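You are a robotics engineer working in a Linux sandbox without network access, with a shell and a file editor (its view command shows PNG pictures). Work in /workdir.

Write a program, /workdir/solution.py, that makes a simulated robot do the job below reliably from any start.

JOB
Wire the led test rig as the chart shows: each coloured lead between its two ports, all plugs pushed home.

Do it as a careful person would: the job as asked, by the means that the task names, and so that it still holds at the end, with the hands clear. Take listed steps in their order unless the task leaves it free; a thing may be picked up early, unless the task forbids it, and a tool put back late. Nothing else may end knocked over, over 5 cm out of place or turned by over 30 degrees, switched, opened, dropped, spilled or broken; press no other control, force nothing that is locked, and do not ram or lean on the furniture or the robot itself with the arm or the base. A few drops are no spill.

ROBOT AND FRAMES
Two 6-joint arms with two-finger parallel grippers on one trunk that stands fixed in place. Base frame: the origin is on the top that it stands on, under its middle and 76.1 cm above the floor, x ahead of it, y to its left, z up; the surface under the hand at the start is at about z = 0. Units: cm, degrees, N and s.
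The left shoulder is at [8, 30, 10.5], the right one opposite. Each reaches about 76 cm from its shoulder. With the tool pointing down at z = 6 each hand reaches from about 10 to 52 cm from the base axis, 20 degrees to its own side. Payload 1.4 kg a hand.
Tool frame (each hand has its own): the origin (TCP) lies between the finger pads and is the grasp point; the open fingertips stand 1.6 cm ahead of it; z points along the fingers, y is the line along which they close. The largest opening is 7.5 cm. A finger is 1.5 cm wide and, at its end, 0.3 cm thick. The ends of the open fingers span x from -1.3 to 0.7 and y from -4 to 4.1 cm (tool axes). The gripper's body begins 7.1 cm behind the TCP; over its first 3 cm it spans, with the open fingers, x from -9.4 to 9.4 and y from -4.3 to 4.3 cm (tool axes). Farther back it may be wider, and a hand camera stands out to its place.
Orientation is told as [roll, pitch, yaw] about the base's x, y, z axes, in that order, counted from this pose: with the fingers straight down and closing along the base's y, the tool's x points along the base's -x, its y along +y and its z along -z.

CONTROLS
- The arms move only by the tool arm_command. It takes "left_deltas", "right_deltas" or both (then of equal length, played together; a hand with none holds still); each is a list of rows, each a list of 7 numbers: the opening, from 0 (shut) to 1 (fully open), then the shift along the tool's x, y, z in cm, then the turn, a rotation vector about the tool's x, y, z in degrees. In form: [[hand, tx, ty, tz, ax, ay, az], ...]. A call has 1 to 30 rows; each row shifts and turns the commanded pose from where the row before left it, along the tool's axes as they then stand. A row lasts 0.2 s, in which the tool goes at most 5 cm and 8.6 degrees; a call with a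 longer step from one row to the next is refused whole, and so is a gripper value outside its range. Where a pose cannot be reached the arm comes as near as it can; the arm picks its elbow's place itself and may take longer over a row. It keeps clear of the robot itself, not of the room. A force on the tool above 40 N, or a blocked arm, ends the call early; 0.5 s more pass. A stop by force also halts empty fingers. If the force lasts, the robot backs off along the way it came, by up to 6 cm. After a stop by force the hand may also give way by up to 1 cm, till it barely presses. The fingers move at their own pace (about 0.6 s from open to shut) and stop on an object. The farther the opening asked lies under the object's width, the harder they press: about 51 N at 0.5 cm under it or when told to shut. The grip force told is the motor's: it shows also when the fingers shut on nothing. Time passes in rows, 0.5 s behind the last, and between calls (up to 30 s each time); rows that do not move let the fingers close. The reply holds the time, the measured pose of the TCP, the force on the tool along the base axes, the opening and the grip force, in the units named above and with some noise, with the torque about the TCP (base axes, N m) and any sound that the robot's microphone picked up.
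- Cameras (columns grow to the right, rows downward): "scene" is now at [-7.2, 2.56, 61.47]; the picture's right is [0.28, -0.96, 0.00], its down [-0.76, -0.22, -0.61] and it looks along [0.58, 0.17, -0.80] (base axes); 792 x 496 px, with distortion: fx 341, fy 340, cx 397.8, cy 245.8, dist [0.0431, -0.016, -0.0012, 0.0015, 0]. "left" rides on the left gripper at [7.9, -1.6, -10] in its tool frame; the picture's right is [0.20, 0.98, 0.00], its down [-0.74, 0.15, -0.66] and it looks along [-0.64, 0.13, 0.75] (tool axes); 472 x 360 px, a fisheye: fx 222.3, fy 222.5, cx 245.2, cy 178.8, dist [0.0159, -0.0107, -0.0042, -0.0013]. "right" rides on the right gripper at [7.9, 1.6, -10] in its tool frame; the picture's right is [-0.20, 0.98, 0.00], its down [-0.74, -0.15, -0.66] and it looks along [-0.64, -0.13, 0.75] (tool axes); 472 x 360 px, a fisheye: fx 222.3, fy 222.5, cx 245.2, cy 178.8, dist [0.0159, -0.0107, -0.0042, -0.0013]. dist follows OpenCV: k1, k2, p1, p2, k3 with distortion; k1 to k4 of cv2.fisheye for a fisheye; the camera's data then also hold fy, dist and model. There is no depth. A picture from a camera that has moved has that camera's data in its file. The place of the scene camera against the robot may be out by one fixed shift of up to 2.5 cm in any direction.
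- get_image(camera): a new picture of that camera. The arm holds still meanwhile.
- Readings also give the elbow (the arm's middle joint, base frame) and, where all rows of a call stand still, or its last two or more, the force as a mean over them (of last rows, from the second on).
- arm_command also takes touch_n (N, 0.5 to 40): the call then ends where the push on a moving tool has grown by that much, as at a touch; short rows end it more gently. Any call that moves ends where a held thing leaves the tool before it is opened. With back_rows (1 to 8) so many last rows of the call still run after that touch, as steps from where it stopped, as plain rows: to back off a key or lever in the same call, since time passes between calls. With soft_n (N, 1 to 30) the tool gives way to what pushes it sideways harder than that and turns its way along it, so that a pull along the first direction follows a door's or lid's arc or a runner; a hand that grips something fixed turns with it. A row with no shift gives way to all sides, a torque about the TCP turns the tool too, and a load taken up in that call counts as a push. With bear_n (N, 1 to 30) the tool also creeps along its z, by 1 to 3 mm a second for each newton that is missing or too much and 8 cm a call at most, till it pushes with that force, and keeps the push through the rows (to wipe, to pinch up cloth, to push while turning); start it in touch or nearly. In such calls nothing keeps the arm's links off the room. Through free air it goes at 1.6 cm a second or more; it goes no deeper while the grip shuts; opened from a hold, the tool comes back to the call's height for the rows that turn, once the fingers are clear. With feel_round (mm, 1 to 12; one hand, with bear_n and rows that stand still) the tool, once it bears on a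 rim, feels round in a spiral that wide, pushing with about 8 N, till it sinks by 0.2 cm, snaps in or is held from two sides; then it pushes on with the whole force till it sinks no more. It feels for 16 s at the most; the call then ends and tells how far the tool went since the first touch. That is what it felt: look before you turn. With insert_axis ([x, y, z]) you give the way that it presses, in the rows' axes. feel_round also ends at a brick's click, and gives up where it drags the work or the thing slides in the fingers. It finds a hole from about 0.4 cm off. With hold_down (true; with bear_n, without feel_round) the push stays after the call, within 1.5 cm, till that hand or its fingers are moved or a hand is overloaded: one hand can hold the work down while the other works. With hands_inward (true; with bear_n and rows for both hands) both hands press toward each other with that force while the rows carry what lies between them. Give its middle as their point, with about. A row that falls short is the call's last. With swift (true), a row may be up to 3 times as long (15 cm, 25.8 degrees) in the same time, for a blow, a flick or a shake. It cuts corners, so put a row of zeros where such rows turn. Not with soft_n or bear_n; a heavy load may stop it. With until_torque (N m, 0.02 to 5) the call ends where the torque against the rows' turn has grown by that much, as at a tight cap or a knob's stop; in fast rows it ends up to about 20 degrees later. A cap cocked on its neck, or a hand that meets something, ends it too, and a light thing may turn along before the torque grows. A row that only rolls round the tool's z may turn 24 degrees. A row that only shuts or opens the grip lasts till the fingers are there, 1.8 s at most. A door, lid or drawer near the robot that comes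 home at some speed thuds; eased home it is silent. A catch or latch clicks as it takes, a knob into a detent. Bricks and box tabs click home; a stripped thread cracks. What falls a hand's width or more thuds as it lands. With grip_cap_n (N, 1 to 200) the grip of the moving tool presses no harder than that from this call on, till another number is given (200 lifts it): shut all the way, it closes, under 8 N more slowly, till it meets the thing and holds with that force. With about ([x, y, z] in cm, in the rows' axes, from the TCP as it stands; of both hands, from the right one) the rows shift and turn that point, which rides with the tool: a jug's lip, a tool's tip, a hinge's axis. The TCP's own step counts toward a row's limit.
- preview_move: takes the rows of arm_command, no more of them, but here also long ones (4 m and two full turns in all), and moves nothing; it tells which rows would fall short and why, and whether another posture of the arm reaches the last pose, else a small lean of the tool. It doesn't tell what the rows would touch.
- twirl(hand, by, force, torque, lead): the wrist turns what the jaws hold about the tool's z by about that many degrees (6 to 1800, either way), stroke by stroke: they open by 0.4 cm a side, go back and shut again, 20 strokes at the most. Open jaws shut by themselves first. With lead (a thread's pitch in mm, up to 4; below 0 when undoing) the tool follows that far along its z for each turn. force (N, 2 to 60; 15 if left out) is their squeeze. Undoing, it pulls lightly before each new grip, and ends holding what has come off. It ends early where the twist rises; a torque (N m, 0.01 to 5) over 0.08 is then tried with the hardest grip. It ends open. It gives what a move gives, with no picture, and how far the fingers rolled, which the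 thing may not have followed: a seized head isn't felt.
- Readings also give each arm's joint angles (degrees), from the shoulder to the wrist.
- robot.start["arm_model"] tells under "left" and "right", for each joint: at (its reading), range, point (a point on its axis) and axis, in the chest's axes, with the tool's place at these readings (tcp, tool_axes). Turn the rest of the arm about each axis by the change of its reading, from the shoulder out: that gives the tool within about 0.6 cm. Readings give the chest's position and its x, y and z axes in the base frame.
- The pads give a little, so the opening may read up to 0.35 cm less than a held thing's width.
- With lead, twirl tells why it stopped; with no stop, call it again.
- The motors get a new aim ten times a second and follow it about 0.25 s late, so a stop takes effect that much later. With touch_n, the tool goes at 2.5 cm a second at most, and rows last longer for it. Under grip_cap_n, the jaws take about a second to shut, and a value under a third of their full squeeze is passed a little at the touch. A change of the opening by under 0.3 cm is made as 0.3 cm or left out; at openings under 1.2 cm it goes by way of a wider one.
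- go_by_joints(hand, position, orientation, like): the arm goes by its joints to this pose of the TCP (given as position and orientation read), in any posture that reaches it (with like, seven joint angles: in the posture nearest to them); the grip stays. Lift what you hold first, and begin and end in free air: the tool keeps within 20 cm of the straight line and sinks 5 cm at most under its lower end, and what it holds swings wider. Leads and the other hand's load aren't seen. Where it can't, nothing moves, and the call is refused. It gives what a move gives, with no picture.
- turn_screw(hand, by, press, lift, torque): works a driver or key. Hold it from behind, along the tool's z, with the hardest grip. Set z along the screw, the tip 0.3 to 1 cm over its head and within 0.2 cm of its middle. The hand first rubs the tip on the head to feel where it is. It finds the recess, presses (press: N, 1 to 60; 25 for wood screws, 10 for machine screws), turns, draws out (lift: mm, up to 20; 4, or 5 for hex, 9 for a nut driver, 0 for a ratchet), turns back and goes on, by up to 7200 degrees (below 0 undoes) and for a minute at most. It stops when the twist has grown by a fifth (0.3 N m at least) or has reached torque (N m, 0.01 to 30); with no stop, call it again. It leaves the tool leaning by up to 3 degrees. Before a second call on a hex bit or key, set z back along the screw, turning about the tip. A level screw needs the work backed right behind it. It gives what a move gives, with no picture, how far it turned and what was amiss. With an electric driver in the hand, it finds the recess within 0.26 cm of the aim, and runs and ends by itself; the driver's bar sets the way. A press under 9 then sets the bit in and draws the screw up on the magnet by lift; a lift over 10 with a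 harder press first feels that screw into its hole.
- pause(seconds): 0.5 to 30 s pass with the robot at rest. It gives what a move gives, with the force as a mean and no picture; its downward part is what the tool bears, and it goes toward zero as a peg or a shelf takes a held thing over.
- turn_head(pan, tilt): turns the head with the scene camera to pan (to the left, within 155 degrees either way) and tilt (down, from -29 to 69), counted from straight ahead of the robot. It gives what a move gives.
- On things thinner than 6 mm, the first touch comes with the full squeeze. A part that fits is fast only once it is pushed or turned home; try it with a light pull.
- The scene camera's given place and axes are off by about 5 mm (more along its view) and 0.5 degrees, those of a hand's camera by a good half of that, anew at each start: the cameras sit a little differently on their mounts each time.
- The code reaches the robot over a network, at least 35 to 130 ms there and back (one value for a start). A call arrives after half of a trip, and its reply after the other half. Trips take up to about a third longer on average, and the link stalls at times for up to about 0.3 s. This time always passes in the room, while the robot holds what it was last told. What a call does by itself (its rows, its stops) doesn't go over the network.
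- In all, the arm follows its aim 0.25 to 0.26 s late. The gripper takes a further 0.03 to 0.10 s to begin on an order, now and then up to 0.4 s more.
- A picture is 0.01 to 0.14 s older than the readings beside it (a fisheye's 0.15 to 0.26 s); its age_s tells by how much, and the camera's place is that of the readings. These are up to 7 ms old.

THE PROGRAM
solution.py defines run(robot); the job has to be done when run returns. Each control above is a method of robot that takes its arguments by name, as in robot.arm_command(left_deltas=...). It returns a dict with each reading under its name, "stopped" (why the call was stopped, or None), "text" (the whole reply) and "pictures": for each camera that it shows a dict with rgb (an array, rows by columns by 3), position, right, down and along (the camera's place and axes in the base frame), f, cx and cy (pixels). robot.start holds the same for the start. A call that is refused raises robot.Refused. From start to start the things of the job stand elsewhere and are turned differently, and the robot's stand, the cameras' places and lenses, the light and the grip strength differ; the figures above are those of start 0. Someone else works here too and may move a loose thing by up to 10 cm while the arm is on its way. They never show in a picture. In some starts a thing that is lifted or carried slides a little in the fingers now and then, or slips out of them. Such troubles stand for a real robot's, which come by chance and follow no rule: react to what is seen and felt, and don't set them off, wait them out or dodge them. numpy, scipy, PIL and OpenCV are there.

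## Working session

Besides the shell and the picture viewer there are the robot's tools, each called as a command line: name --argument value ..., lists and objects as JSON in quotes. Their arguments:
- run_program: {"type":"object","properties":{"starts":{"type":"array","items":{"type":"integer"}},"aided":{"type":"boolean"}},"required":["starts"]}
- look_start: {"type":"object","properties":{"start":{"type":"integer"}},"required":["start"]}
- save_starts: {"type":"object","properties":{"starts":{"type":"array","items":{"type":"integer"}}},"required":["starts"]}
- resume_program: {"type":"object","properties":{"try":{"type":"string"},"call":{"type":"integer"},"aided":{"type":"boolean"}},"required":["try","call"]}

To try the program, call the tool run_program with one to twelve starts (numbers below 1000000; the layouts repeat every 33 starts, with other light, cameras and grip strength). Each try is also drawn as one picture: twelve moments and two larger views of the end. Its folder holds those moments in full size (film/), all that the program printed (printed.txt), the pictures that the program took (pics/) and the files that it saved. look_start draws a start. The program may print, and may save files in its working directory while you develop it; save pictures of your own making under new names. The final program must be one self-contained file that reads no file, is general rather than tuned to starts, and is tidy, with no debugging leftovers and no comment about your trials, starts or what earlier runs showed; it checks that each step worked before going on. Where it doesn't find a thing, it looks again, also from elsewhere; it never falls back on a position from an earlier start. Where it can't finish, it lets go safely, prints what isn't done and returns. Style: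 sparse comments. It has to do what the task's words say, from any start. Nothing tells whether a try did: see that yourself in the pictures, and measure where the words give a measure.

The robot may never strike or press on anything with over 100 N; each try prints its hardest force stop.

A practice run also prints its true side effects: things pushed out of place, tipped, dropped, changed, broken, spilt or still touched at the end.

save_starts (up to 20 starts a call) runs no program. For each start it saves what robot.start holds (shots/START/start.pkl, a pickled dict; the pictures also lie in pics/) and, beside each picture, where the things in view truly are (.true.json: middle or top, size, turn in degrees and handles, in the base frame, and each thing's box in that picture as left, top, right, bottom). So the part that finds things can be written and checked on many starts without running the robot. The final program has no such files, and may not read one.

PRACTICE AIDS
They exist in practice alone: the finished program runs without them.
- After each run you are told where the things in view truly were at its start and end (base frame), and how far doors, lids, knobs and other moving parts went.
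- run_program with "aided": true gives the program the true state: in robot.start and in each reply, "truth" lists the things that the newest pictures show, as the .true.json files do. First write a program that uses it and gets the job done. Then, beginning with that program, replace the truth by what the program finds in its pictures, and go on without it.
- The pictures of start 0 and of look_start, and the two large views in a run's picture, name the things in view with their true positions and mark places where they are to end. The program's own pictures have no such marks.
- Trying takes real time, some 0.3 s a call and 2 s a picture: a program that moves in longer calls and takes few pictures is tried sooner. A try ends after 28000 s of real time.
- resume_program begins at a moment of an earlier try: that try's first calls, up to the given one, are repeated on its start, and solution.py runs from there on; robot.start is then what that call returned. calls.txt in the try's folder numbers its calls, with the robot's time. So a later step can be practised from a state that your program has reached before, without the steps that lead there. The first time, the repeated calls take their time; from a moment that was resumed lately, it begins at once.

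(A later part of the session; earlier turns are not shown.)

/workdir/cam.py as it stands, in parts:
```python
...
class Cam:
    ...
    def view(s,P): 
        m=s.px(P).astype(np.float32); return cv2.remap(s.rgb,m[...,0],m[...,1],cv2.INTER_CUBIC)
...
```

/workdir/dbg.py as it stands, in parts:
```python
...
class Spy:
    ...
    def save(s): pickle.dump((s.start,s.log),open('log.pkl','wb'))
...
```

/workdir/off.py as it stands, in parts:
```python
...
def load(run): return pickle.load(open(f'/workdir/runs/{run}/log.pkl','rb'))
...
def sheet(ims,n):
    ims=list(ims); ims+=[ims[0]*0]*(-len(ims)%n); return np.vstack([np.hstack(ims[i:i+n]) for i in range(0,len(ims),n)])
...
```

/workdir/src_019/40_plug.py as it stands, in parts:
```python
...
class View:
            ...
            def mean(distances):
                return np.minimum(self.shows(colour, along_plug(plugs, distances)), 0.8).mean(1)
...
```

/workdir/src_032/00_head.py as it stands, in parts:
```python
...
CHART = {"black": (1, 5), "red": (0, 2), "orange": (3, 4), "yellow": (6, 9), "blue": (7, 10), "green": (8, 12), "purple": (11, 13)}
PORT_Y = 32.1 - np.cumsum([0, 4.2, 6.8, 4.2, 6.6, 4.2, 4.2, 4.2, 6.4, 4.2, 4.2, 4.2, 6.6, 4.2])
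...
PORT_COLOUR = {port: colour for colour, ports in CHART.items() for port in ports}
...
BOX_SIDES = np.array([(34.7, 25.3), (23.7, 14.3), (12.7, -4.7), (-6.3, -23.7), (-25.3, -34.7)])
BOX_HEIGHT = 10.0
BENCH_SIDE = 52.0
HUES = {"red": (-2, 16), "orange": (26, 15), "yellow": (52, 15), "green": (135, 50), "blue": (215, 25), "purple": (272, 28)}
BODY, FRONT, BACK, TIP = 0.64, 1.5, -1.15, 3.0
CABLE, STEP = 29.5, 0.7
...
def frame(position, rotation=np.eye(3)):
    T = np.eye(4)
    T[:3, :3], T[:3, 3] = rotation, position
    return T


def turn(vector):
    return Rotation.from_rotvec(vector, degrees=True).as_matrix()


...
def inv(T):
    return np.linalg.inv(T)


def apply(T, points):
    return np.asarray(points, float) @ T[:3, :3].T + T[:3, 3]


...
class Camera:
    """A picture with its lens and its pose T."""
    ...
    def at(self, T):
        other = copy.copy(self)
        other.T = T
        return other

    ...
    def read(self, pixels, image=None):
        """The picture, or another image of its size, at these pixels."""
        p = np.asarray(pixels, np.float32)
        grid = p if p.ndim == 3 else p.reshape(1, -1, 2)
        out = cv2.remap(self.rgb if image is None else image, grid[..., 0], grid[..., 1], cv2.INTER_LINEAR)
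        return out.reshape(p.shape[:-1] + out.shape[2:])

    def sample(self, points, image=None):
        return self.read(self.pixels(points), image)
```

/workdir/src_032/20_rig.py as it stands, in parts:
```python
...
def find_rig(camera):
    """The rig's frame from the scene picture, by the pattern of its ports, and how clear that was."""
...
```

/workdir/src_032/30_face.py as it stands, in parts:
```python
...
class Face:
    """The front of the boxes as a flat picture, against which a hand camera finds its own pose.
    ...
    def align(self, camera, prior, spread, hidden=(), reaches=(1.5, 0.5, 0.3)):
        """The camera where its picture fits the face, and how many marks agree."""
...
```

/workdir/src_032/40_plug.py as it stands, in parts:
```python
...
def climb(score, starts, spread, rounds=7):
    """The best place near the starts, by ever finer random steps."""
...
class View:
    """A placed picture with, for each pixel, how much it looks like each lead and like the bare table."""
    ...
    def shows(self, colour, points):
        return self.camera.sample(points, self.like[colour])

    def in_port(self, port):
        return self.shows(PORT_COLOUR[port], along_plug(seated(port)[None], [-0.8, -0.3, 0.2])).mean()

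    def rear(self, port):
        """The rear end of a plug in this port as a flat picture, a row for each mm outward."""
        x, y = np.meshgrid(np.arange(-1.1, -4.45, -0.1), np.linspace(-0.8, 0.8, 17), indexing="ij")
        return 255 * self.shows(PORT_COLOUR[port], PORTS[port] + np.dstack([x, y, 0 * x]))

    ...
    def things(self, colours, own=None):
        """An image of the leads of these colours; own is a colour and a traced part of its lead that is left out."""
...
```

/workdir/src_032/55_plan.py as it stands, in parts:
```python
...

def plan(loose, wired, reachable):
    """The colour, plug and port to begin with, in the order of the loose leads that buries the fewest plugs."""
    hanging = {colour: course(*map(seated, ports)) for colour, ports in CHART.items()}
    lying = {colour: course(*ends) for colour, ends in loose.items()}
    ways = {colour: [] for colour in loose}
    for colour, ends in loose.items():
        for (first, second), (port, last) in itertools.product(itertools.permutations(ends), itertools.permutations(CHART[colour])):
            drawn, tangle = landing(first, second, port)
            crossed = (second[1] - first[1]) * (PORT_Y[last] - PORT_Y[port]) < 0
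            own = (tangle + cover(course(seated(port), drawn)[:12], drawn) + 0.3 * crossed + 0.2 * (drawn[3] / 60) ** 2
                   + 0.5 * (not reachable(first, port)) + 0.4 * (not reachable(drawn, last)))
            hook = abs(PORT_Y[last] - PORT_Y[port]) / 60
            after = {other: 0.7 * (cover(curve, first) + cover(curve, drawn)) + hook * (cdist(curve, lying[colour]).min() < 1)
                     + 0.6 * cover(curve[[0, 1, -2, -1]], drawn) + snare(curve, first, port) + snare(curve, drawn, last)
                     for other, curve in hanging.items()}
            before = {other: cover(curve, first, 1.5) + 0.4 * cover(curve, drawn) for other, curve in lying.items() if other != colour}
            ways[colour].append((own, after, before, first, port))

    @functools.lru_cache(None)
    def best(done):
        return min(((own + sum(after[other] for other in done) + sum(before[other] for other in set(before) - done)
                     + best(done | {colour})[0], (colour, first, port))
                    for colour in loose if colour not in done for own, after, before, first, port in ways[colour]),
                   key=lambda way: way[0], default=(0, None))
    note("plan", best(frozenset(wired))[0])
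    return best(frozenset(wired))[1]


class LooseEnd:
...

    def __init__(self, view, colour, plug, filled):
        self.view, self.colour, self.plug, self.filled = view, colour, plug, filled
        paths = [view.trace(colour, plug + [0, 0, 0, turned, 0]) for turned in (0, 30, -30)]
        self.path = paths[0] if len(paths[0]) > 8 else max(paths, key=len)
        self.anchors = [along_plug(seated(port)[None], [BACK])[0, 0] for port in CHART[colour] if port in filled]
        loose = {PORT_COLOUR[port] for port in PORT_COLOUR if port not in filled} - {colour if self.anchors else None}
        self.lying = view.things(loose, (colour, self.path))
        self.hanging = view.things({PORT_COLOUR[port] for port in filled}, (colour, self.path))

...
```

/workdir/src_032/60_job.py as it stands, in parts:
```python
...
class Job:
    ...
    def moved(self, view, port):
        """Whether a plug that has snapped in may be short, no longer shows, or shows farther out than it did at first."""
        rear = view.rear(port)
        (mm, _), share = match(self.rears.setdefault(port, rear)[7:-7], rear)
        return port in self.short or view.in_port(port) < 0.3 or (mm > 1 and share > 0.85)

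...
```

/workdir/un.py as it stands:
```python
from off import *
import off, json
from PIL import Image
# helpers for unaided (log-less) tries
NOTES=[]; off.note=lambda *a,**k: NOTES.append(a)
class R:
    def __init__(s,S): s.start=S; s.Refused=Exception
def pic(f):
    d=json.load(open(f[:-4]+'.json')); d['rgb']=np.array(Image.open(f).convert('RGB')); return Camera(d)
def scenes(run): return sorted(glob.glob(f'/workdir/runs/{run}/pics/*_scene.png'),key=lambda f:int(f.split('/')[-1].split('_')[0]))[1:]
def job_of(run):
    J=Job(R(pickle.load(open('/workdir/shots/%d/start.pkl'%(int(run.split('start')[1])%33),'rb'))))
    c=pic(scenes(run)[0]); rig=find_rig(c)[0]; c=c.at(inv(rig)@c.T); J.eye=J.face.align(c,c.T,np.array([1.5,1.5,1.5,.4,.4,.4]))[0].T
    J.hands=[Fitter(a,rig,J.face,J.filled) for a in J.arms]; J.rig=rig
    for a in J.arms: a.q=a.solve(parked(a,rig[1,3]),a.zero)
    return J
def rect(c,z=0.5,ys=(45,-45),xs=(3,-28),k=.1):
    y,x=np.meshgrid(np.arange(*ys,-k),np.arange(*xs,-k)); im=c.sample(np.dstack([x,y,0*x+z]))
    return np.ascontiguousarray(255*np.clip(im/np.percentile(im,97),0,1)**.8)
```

View /workdir/v/b.png

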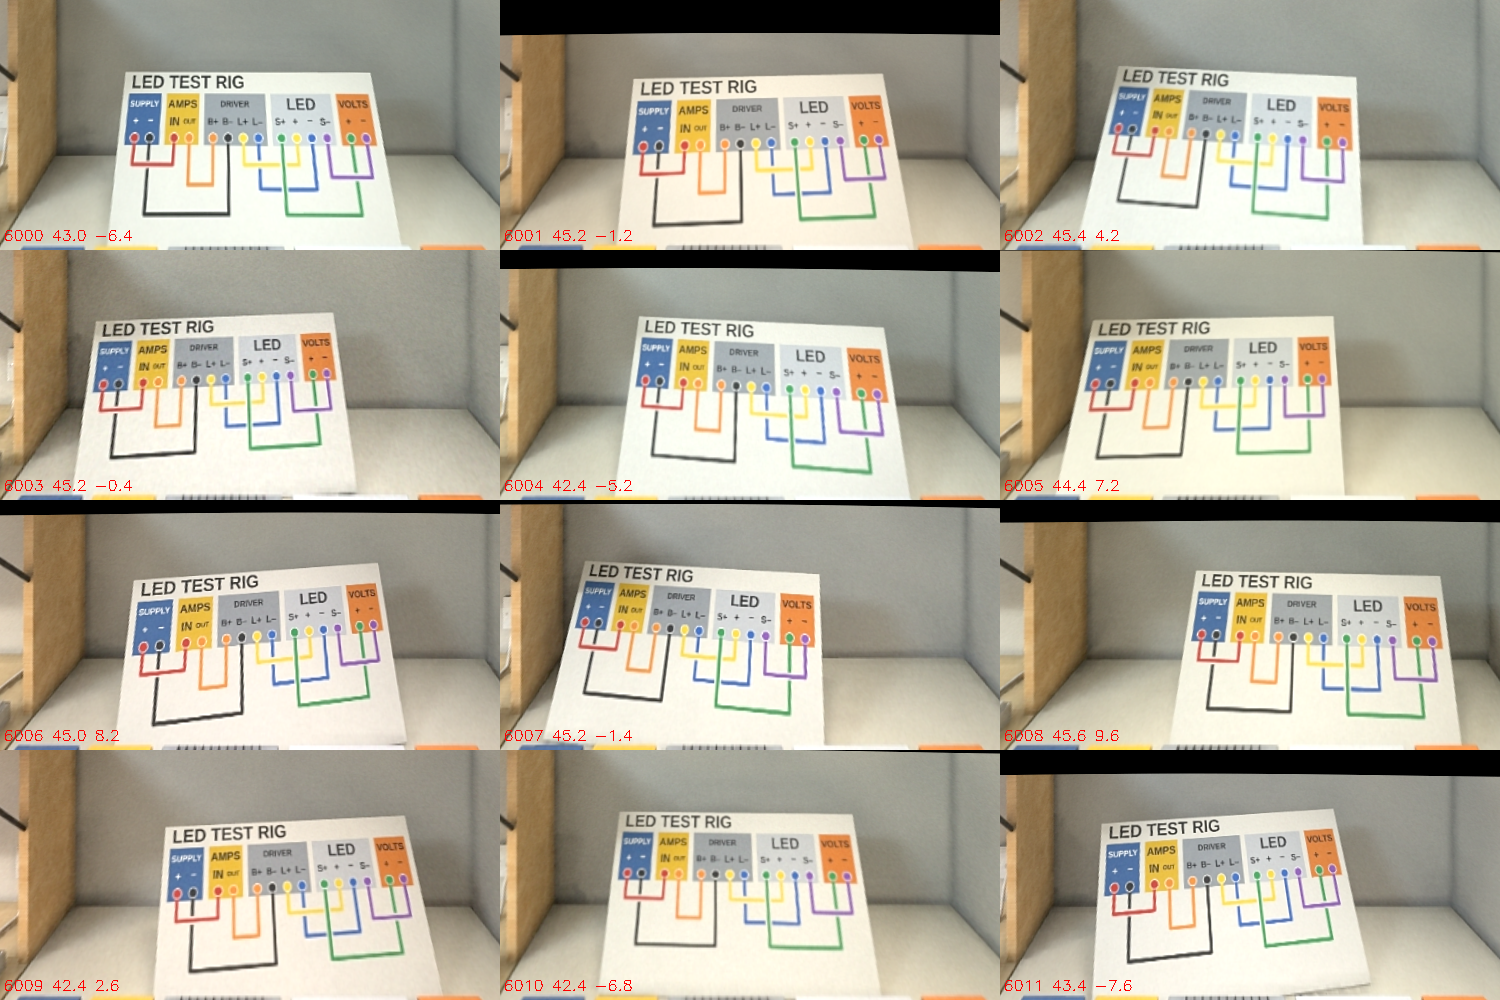

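```bash
cd /workdir && python3 - <<'E'
import json,glob
for s in (0,1,2,3,4,5):
    f=glob.glob(f'shots/{s}/**/*scene*.true.json',recursive=True)[0]
    T=json.load(open(f))['things']
    print(s,[t for t in T if 'lead' not in t['name'] and 'plug' not in t['name']][:8] if s<1 else [t['name'] for t in T if 'lead' not in t['name'] and 'plug' not in t['name']])
E
cat build.sh final.sh; ls src; cat off.py; ls runs | wc -l; grep -n "CHART\|PORT_COLOUR" src/*.py | cut -c1-190
```

```text
0 []
1 []
2 []
3 []
4 []
5 []
#!/bin/sh
cd /workdir; if [ -n "$1" ]; then cat src/*.py dbg.py "$@" > solution.py; else cat src/*.py > solution.py; fi; python3 -m py_compile solution.py
python3 lint.py
#!/bin/sh
cd /workdir; cat src/*.py | grep -v -E '^\s*(note|self\.say)\(' > solution.py; python3 -m py_compile solution.py; python3 lint.py
00_head.py
10_arm.py
20_rig.py
30_face.py
40_plug.py
45_fingers.py
50_hand.py
52_fitter.py
55_plan.py
60_job.py
import glob,pickle,types,sys
src=''.join(open(f).read() for f in sorted(glob.glob('/workdir/src/*.py')))
exec(compile(src,'sol','exec'))
np.set_printoptions(precision=2, suppress=True, linewidth=200)
def load(run): return pickle.load(open(f'/workdir/runs/{run}/log.pkl','rb'))
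def shots(L,side=None,tag=None): return [(e,Camera(p)) for e in L if e['name']=='get_image' for k,p in e['r']['pictures'].items() if (side in(None,k)) and (tag is None or e['tag'].startswith(tag))]
def save(n,im):
    im=np.clip(im,0,255).astype(np.uint8); cv2.imwrite('/workdir/v/'+n+'.png',np.ascontiguousarray(im[...,::-1]) if im.ndim==3 else im)
def sheet(ims,n):
    ims=list(ims); ims+=[ims[0]*0]*(-len(ims)%n); return np.vstack([np.hstack(ims[i:i+n]) for i in range(0,len(ims),n)])
def crop(rgb,u,v,r=70,s=3): return cv2.resize(cv2.getRectSubPix(np.clip(rgb,0,255).astype(np.uint8),(2*r,2*r),(float(u),float(v))),None,fx=s,fy=s,interpolation=cv2.INTER_CUBIC)
SP=np.array([1.5,1.2,1.2,3,3,3])
def survey(L,its=2):
    rig,_=find_rig(shots(L,'scene')[0][1]); F=Face()
    pri=[c.at(inv(rig)@c.T) for e,c in shots(L,None,'survey')]
    cams=[F.align(search_ports(c,SP),c.T,SP,reaches=(.6,.4,.3))[0] for c in pri]
    return rig,F,pri,cams
def tplugs(truth): return [(t['name'].split()[0],np.r_[t['centre'],t.get('yaw_deg',t.get('yaw',0))+90,0]) for t in truth if 'plug' in t['name']]
def draw(im,cam,plug,s=1,off=(0,0),col=(255,0,255)):
    P,_=outline(cam.T[:3,3],plug[None])
    for u in cam.pixels(P[0]): cv2.circle(im,tuple(int(v) for v in ((u-off+.5)*s-.5).round()),1,col,-1)
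def plugcrop(cam,plug,r=35,s=4,extra=()):
    u=cam.pixels(plug[:3]).round(); im=crop(cam.rgb,u[0]-.5,u[1]-.5,r,s)
    for p in extra: draw(im,cam,p,s,u-r,(0,255,255))
    draw(im,cam,plug,s,u-r); return im[::-1,::-1] if cam.fisheye else im
def data():
    D=pickle.load(open('/workdir/v/D.pkl','rb'))
    for d in D:
        c=Camera.__new__(Camera); c.__dict__=d['cam']; c.rgb=c.rgb.astype(np.float32); d['cam']=c
    return D
def truth_near(d,p):
    """true plug (rig z, rise) nearest to rig point p"""
    P=apply(d['read']@inv(d['cam'].T),p)
    t=min(d['truth'],key=lambda t:np.linalg.norm(np.array(t['centre'])[:2]-P[:2]))
    if np.linalg.norm(np.array(t['centre'])[:2]-P[:2])>3.5: return None
    return np.r_[t['centre'],t['yaw']+90,t.get('tilt',90)-90]
160
src/00_head.py:16:CHART = {"black": (1, 5), "red": (0, 2), "orange": (3, 4), "yellow": (6, 9), "blue": (7, 10), "green": (8, 12), "purple": (11, 13)}
src/00_head.py:20:PORT_COLOUR = {port: colour for colour, ports in CHART.items() for port in ports}
src/40_plug.py:72:        return self.shows(PORT_COLOUR[port], along_plug(seated(port)[None], [-0.8, -0.3, 0.2])).mean()
src/40_plug.py:77:        return 255 * self.shows(PORT_COLOUR[port], PORTS[port] + np.dstack([x, y, 0 * x]))
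src/55_plan.py:36:    hanging = {colour: course(*map(seated, ports)) for colour, ports in CHART.items()}
src/55_plan.py:40:        for (first, second), (port, last) in itertools.product(itertools.permutations(ends), itertools.permutations(CHART[colour])):
src/55_plan.py:72:        self.anchors = [along_plug(seated(port)[None], [BACK])[0, 0] for port in CHART[colour] if port in filled]
src/55_plan.py:73:        loose = {PORT_COLOUR[port] for port in PORT_COLOUR if port not in filled} - {colour if self.anchors else None}
src/55_plan.py:75:        self.hanging = view.things({PORT_COLOUR[port] for port in filled}, (colour, self.path))
src/60_job.py:67:        return sorted(set(CHART[colour]) - self.filled)
src/60_job.py:71:        anchors = PORTS[[port for port in CHART[colour] if port in self.filled]]
src/60_job.py:81:        likely = found[0][1][1] if found and found[0][0] > self.FAINT else PORT_Y[list(CHART[colour])].mean()
src/60_job.py:97:        left = [colour for colour in CHART if self.free(colour) and self.tries[colour] < self.TRIES]
src/60_job.py:106:            return plan(whole, [colour for colour in CHART if not self.free(colour)], self.reachable)
src/60_job.py:193:            low = self.spot_for(hand, LooseEnd(view, PORT_COLOUR[port], plug, self.filled), plug, 0, 0, port)[1]
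src/60_job.py:203:                places[:] = [place for place in places if place[0] != PORT_COLOUR[port]]
src/60_job.py:207:        note("press", PORT_COLOUR[port], port)
src/60_job.py:246:            plug = view.far_end(colour, *self.filled.intersection(CHART[colour]))
src/60_job.py:301:    for port in sorted(set(PORT_COLOUR) - job.home):
src/60_job.py:302:        print(f"Not done: the {PORT_COLOUR[port]} lead is not home in port {port + 1} from the left.")
```

```bash
cd /workdir && cp -r src src_033 && cat > c1.py <<'E'
from un import *
from multiprocessing import Pool
def one(run):
    try:
        F=scenes(run)
        for f in F[:1]:
            c=pic(f); rig,clear=find_rig(c)
            if clear<3: return None
            c=c.at(inv(rig)@c.T); c=c.at(Face().align(c,c.T,np.array([1.5,1.5,1.5,.4,.4,.4]))[0].T)
            c.rgb=c.rgb.astype(np.uint8); return run,c.__dict__
    except Exception as e: return None
runs=[r.split('/')[-1] for r in sorted(glob.glob('runs/*_start*'))]
with Pool(4) as p: D=[d for d in p.map(one,runs) if d]
pickle.dump(D,open('v/C.pkl','wb')); print(len(D),len({d[0].split('start')[1] for d in D}),len({int(d[0].split('start')[1])%33 for d in D}))
E
time python3 c1.py
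cat > c2.py <<'E'
from un import *
def charts():
    for run,d in pickle.load(open('/workdir/v/C.pkl','rb')):
        c=Camera.__new__(Camera); c.__dict__=d; c.rgb=c.rgb.astype(np.float32); yield run,c
if __name__=='__main__':
    ims=[]
    for run,c in charts():
        if run in('033_start6010','033_start6005'):
            print(c.T[:3,3])
            y,v=np.meshgrid(np.arange(35,-35,-.05),np.arange(15,-15,-.05))
            T=frame([20,0,17],turn([0,27,0]))
            im=c.sample(apply(T,np.dstack([0*y,y,v]))); ims.append(255*np.clip(im/np.percentile(im,97),0,1)**.8)
    save('b',sheet(ims,1))
E
python3 c2.py
```

```text
142 104 33
[-51.33  -7.06  62.34]
[-50.07   6.83  63.32]
real	0m41.417s
user	1m18.712s
sys	0m1.405s
```

View /workdir/v/b.png

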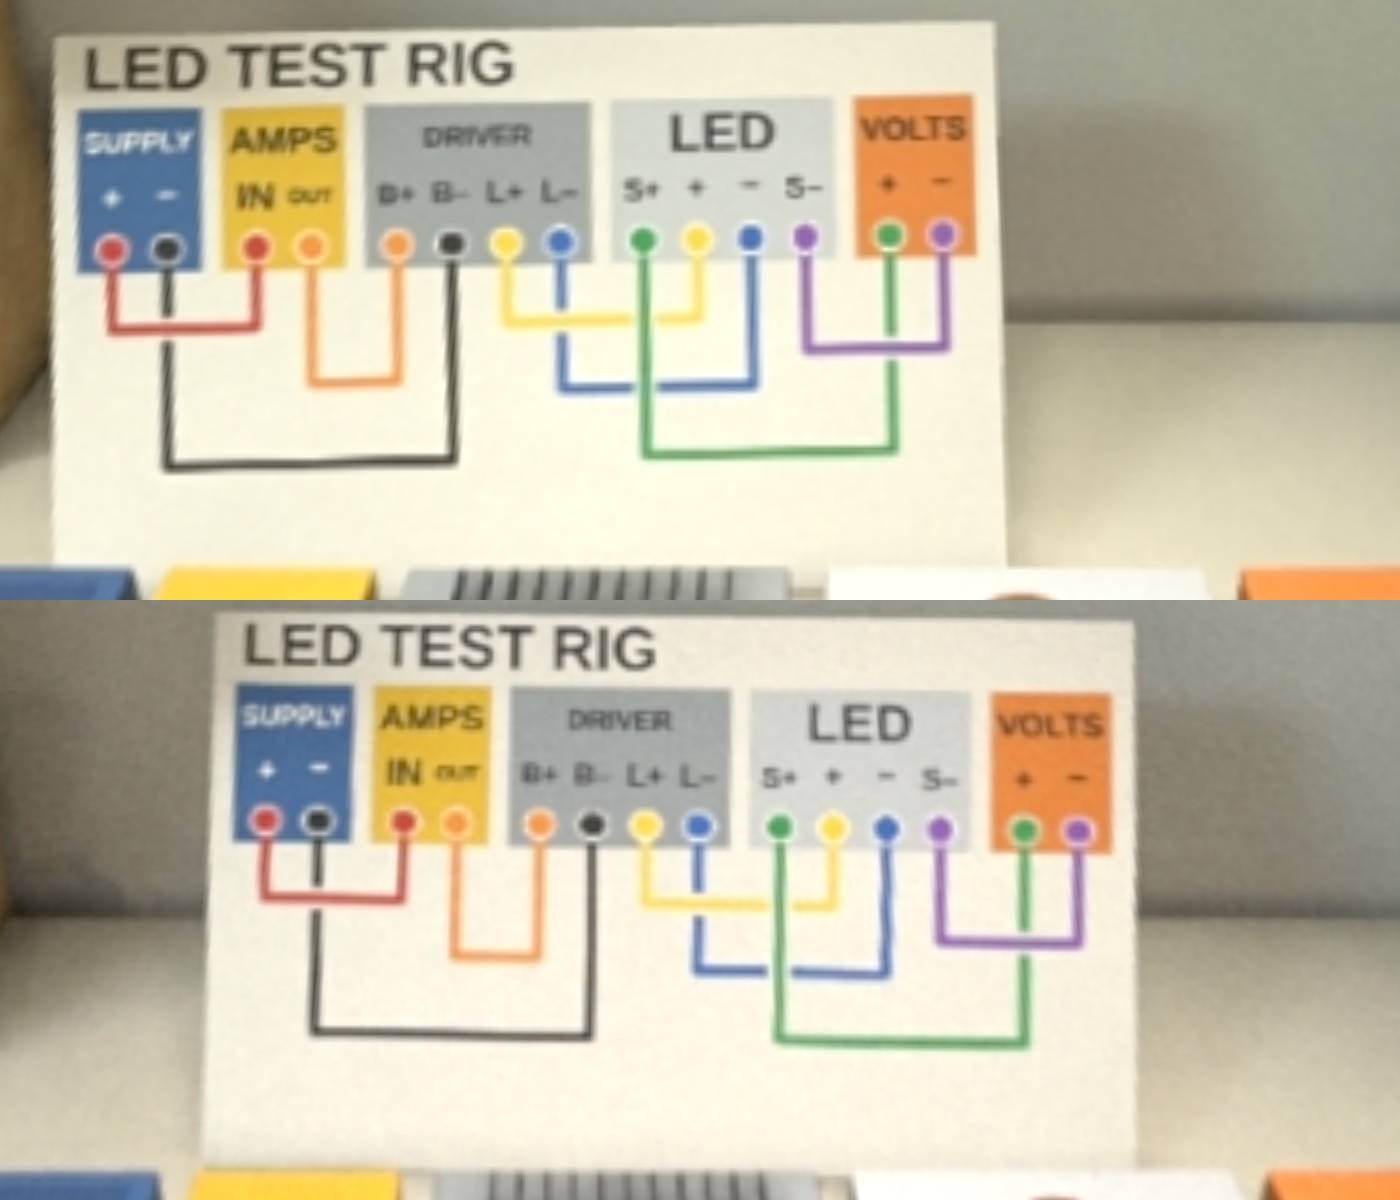

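```bash
cd /workdir && cat > src/42_chart.py <<'E'


def on_chart(boards, across, up):
    """Places of the chart, a small copy of the row of boxes, for each x, y, z and heading of its leaning board."""
    points = CHART_SCALE * np.c_[0 * across, across, up] @ turn([0, CHART_LEAN, 0]).T
    return boards[:, None, :3] + points @ turn(np.outer(boards[:, 3], [0, 0, 1])).transpose(0, 2, 1)


def find_chart(view):
    """The chart's board behind the boxes, by the edges of its coloured blocks, and how clear that was."""
    rim = np.array([(a, b) for a in (-1, -0.5, 0, 0.5, 1) for b in (-1, -0.5, 0, 0.5, 1) if 1 in (abs(a), abs(b))])

    def score(boards, n):
        reach, edges = max(2.5 * 0.75 ** n, 0.5), []
        for box, colour in ((0, "blue"), (1, "yellow"), (4, "orange")):
            inner, outer = (view.shows(colour, on_chart(boards, *([BOX_SIDES[box].mean(), 4.6] + rim * ([4.7, 6.3] + grown)).T))
                            for grown in np.array([-reach, reach]))
            edges.append((inner - outer).mean(1))
        return np.mean(edges, 0) + np.min(edges, 0)
    starts = np.array(list(itertools.product(np.arange(10, 36, 1.5), np.arange(-24, 25, 1.5), [19.5], (-8, 0, 8))))
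    return climb(score, starts, np.array([1.5, 1.5, 1.5, 5]), 10)


def read_chart(view):
    """The two ports of each lead, from the dot at each port and the line below it; None unless that is plain."""
    board, clear = find_chart(view)
    points = on_chart(board[None], np.repeat(PORT_Y, 4), np.tile([0, 0, -2.7, -3.7], len(PORT_Y)))
    shown = np.array([view.shows(colour, points).reshape(-1, 4).mean(1) for colour in view.like])
    chart = {colour: tuple(np.flatnonzero(shown.argmax(0) == i).tolist()) for i, colour in enumerate(view.like)}
    return chart, clear, board, shown
E
python3 - <<'E'
p='/workdir/src/00_head.py'; s=open(p).read()
s=s.replace('BENCH_SIDE = 52.0\n','BENCH_SIDE = 52.0\nCHART_SCALE, CHART_LEAN = 0.64, 27\n'); open(p,'w').write(s)
E
tail -3 src/40_plug.py | cat -A | cut -c1-60; head -4 src/45_fingers.py | cat -A | cut -c1-60
cat > c3.py <<'E'
from c2 import *
import time
R=[]
for run,c in charts():
    t=time.time(); chart,clear,board,shown=read_chart(View(c)); s=np.sort(shown,0)
    R.append([clear,*board,s[-1].min(),(s[-1]-s[-2]).min(),(s[-2]/s[-1]).max(),time.time()-t])
    if chart!=CHART or R[-1][-2]>.5: print(run,chart==CHART,np.array(R[-1]),(s[-2]/s[-1]).argmax())
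print(len(R)); print(np.percentile(R,[0,5,50,95,100],axis=0))
E
python3 c3.py
```

```text
                    cv2.polylines(part, [np.int32(self.camer
            image = np.maximum(image, part)$
        return image$
$
$
OUTER_EDGE = np.array([(0.77, 5.7, -4.27), (0.81, 4.41, -1.2
INNER_EDGE = np.array([(-2.55, 3.75, -1.27), (-0.77, 3.75, 1
142
[[  1.17  17.35 -10.54  17.89  -8.58   0.52   0.3    0.14   0.25]
 [  1.22  17.53  -9.21  19.46  -7.34   0.56   0.38   0.16   0.26]
 [  1.35  20.06   0.39  19.66   1.28   0.69   0.53   0.23   0.28]
 [  1.45  22.76  10.53  19.85   9.42   0.76   0.65   0.37   0.3 ]
 [  1.52  23.99  10.64  19.92   9.64   0.82   0.7    0.44   0.31]]
```

```bash
cd /workdir && python3 - <<'E'
def sub(p,*pairs):
    p='/workdir/src/'+p; s=open(p).read()
    for a,b in pairs:
        assert s.count(a)==1,(p,a,s.count(a)); s=s.replace(a,b)
    open(p,'w').write(s)
sub('42_chart.py',('    return chart, clear, board, shown\n',
 '    plain = clear > 0.6 and shown.max(0).min() > 0.2 and all(len(ports) == 2 for ports in chart.values())\n    return chart if plain else None\n'))
sub('00_head.py',
 ('CHART = {"black": (1, 5), "red": (0, 2), "orange": (3, 4), "yellow": (6, 9), "blue": (7, 10), "green": (8, 12), "purple": (11, 13)}\n',''),
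 ('PORT_COLOUR = {port: colour for colour, ports in CHART.items() for port in ports}\n',''))
sub('40_plug.py',
 ('def in_port(self, port):\n        return self.shows(PORT_COLOUR[port],','def in_port(self, colour, port):\n        return self.shows(colour,'),
 ('def rear(self, port):','def rear(self, colour, port):'),
 ('255 * self.shows(PORT_COLOUR[port], ','255 * self.shows(colour, '))
sub('55_plan.py',
 ('def plan(loose, wired, reachable):','def plan(chart, loose, wired, reachable):'),
 ('in CHART.items()}','in chart.items()}'),
 ('permutations(CHART[colour])','permutations(chart[colour])'),
 ('def __init__(self, view, colour, plug, filled):','def __init__(self, view, colour, plug, chart, filled):'),
 ('for port in CHART[colour] if port in filled]','for port in chart[colour] if port in filled]'),
 ('loose = {PORT_COLOUR[port] for port in PORT_COLOUR if port not in filled} -','loose = {other for other, ports in chart.items() if not filled.issuperset(ports)} -'),
 ('view.things({PORT_COLOUR[port] for port in filled}, ','view.things({other for other, ports in chart.items() if filled.intersection(ports)}, '))
p='/workdir/src/60_job.py'; s=open(p).read()
s=s.replace('PORT_COLOUR[port]','self.colours[port]').replace('CHART','self.chart')
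s=s.replace('view.in_port(port)','view.in_port(self.colours[port], port)').replace('view.rear(port)','view.rear(self.colours[port], port)')
s=s.replace('plug, self.filled)','plug, self.chart, self.filled)').replace('return plan(whole,','return plan(self.chart, whole,')
open(p,'w').write(s)
E
sed -n 1,62p src/60_job.py; sed -n '/^def run/,$p' src/60_job.py; diff src_033/60_job.py src/60_job.py | grep '^>' | awk '{print length($0)": "$0}'; tail -4 src/20_rig.py | cat -A | cut -c1-50;  head -4 src/30_face.py | cat -A | cut -c1-50; cat dbg.py | head -60; grep -n "PORT_COLOUR\|CHART\|in_port\|LooseEnd" dbg.py e11.py
```

```text
class Lost(Exception):
    """The rig can't be made out."""


class Job:
    CLEAR, FAINT, CROWDED = 0.8, 0.4, 0.4
    TRIES, PRESSES = 18, 8

    def __init__(self, robot):
        self.robot, self.face = Link(robot), Face()
        self.arms, self.hands = [Arm(self.robot, side) for side in ("left", "right")], []
        self.filled, self.home, self.short, self.tried, self.doubtful = set(), set(), set(), set(), []
        self.tries, self.fetches, self.presses, self.checks = (collections.Counter() for _ in range(4))
        self.failed, self.tugged, self.unseen = [], [], []
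        self.rears, self.pops, self.last_port = {}, 0, 0

    def picture(self):
        return Camera(self.robot.get_image(camera="scene")["pictures"]["scene"])

    def locate(self):
        """The rig's frame and the scene camera's pose in it."""
        for pan, tilt in ((0, 50), (12, 45), (-12, 45), (0, 58)):
            self.robot.turn_head(pan=pan, tilt=tilt)
            camera = self.picture()
            rig, clear = find_rig(camera)
            if clear > 3:
                camera = camera.at(inv(rig) @ camera.T)
                return rig, self.face.align(camera, camera.T, np.array([1.5, 1.5, 1.5, 0.4, 0.4, 0.4]))[0].T
        raise Lost("the row of ports was not found")

    def survey_view(self, hand, y):
        """A picture of the boxes from about this place along them, with its true pose."""
        spread = np.array([1.5, 1.2, 1.2, 3.5, 3, 3])
        poses = [frame([x, y + aside, z], turn([0, pitch, 0]))
                 for x, aside, z, pitch in ((-8, 0, 12.5, -20), (-6, 1, 12.5, -15), (-5, -1, 12.5, -12), (-4.5, 0, 13.5, -4))]
        for pose in sorted(poses, key=lambda pose: hand.reaches(pose) < 0):
            hand.travel(pose)
            guess = hand.snap()
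            camera, marks = self.face.align(search_ports(guess, spread), guess.T, spread, reaches=(0.6, 0.4, 0.3))
            note("survey", y, marks)
            if marks >= 5:
                return camera, hand.arm.q
        raise Lost(f"the {hand.arm.side} hand's camera did not find the ports")

    def survey(self):
        for arm in self.arms:
            arm.move(tool_frame([39, arm.sign * 29.5, 16], 8), tool_frame([34, arm.sign * 30, 18], 20), parked(arm, 11))
            arm.sync()
        rig, self.eye = self.locate()
        self.hands, cameras = [Fitter(arm, rig, self.face, self.filled) for arm in self.arms], []
        for hand in self.hands:
            views = [self.survey_view(hand, hand.arm.sign * y) for y in (8, 25)]
            hand.seat([camera for camera, _ in views])
            for camera, q in views:
                hand.correct(camera, q)
                cameras.append(camera)
            hand.park()
        self.face.learn(cameras)

    @staticmethod
def run(robot):
    job = Job(robot)
    try:
        job.survey()
        job.work()
    except (Lost, robot.Refused) as trouble:
        print("Stopped:", trouble)
        for arm in job.arms:
            arm.grip(OPENING)
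    for port in sorted(set(PORT_COLOUR) - job.home):
        print(f"Not done: the {self.colours[port]} lead is not home in port {port + 1} from the left.")
    if len(job.home) == len(PORTS):
        print("All plugs are home.")
62: >         return sorted(set(self.chart[colour]) - self.filled)
87: >         anchors = PORTS[[port for port in self.chart[colour] if port in self.filled]]
116: >         likely = found[0][1][1] if found and found[0][0] > self.FAINT else PORT_Y[list(self.chart[colour])].mean()
107: >         left = [colour for colour in self.chart if self.free(colour) and self.tries[colour] < self.TRIES]
120: >             return plan(self.chart, whole, [colour for colour in self.chart if not self.free(colour)], self.reachable)
127: >             low = self.spot_for(hand, LooseEnd(view, self.colours[port], plug, self.chart, self.filled), plug, 0, 0, port)[1]
91: >                 places[:] = [place for place in places if place[0] != self.colours[port]]
49: >         note("press", self.colours[port], port)
52: >         rear = view.rear(self.colours[port], port)
112: >         return port in self.short or view.in_port(self.colours[port], port) < 0.3 or (mm > 1 and share > 0.85)
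135: >         note("shown", np.array([view.in_port(self.colours[port], port) for port in range(14)]), sorted(self.filled), cam=view.camera)
106: >         self.filled.update(port for port in self.tried if view.in_port(self.colours[port], port) > 0.55)
141: >             self.doubtful = sorted(self.home, key=lambda port: (view.in_port(self.colours[port], port) > 0.48, abs(port - self.last_port)))
88: >             plug = view.far_end(colour, *self.filled.intersection(self.chart[colour]))
95: >             end, self.last_port = LooseEnd(view, colour, plug, self.chart, self.filled), port
105: >         print(f"Not done: the {self.colours[port]} lead is not home in port {port + 1} from the left.")
            best = (score[i], frame([x[i], y[i], 0
    return best[1], best[0]$
$
$
$
$
def slide(eye, points):$
    """How points of the face shift in y and z, pe
import pickle, time
np.set_printoptions(precision=2, suppress=True, linewidth=200)
class Spy:
    def __init__(s, robot): s.r=robot; s.start=robot.start; s.Refused=robot.Refused; s.log=[]; s.n=0; s.last=dict(robot.start); s.tag=''
    def __getattr__(s, name):
        f=getattr(s.r,name)
        def g(**kw):
            r=f(**kw); s.n+=1; s.last.update(r)
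            if 'pictures' in r: pass
            s.log.append(dict(n=s.n,name=name,kw=kw,tag=s.tag,r={k:v for k,v in r.items() if k!='text' or r.get('stopped') or 'out of reach' in v}))
            return r
        return g
    def save(s): pickle.dump((s.start,s.log),open('log.pkl','wb'))
SPY=[None]
def fmt(v): return np.array2string(np.asarray(v),precision=2,suppress_small=True,max_line_width=300) if isinstance(v,(np.ndarray,np.floating,float)) else str(v)
def note(*a,**k):
    if a[0]=='marks': k['hand'].marks=a[1]; return
    s=SPY[0]; open('notes.txt','a').write(f"{s.n} t{s.last['t']:.0f} "+' '.join(map(fmt,a))+'\n')
    if 'cam' in k: k['cam']=k['cam'].T
    s.log[-1].setdefault('notes',[]).append(a); s.log[-1].setdefault('more',{}).update(k)
def true_plug(colour,near):
    P=[t for t in SPY[0].last.get('truth',[]) if t['name']==colour+' test plug']
    if not P: return None
    t=min(P,key=lambda t:np.linalg.norm(np.array(t['centre'])-near)); return np.r_[t['centre'],t['yaw']+90,t.get('tilt',0)]
def true_near(hand,plug):
    P=[t for t in SPY[0].last.get('truth',[]) if 'plug' in t['name']]
    return P
def _say(self, tag, port, **more):
    P = self.pose @ self.held
    note(tag, PORT_COLOUR[port], port, self.miss(port), turn_of(P[:3, :3]), "true", true_plug(PORT_COLOUR[port], apply(self.rig, P[:3, 3])), "F", self.arm.force, self.marks, **more)
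Fitter.say=_say
_look=Hand.look
def _look2(self,*a):
    self.cam=_look(self,*a); return self.cam
Hand.look=_look2
dbg.py:30:    note(tag, PORT_COLOUR[port], port, self.miss(port), turn_of(P[:3, :3]), "true", true_plug(PORT_COLOUR[port], apply(self.rig, P[:3, 3])), "F", self.arm.force, self.marks, **more)
```

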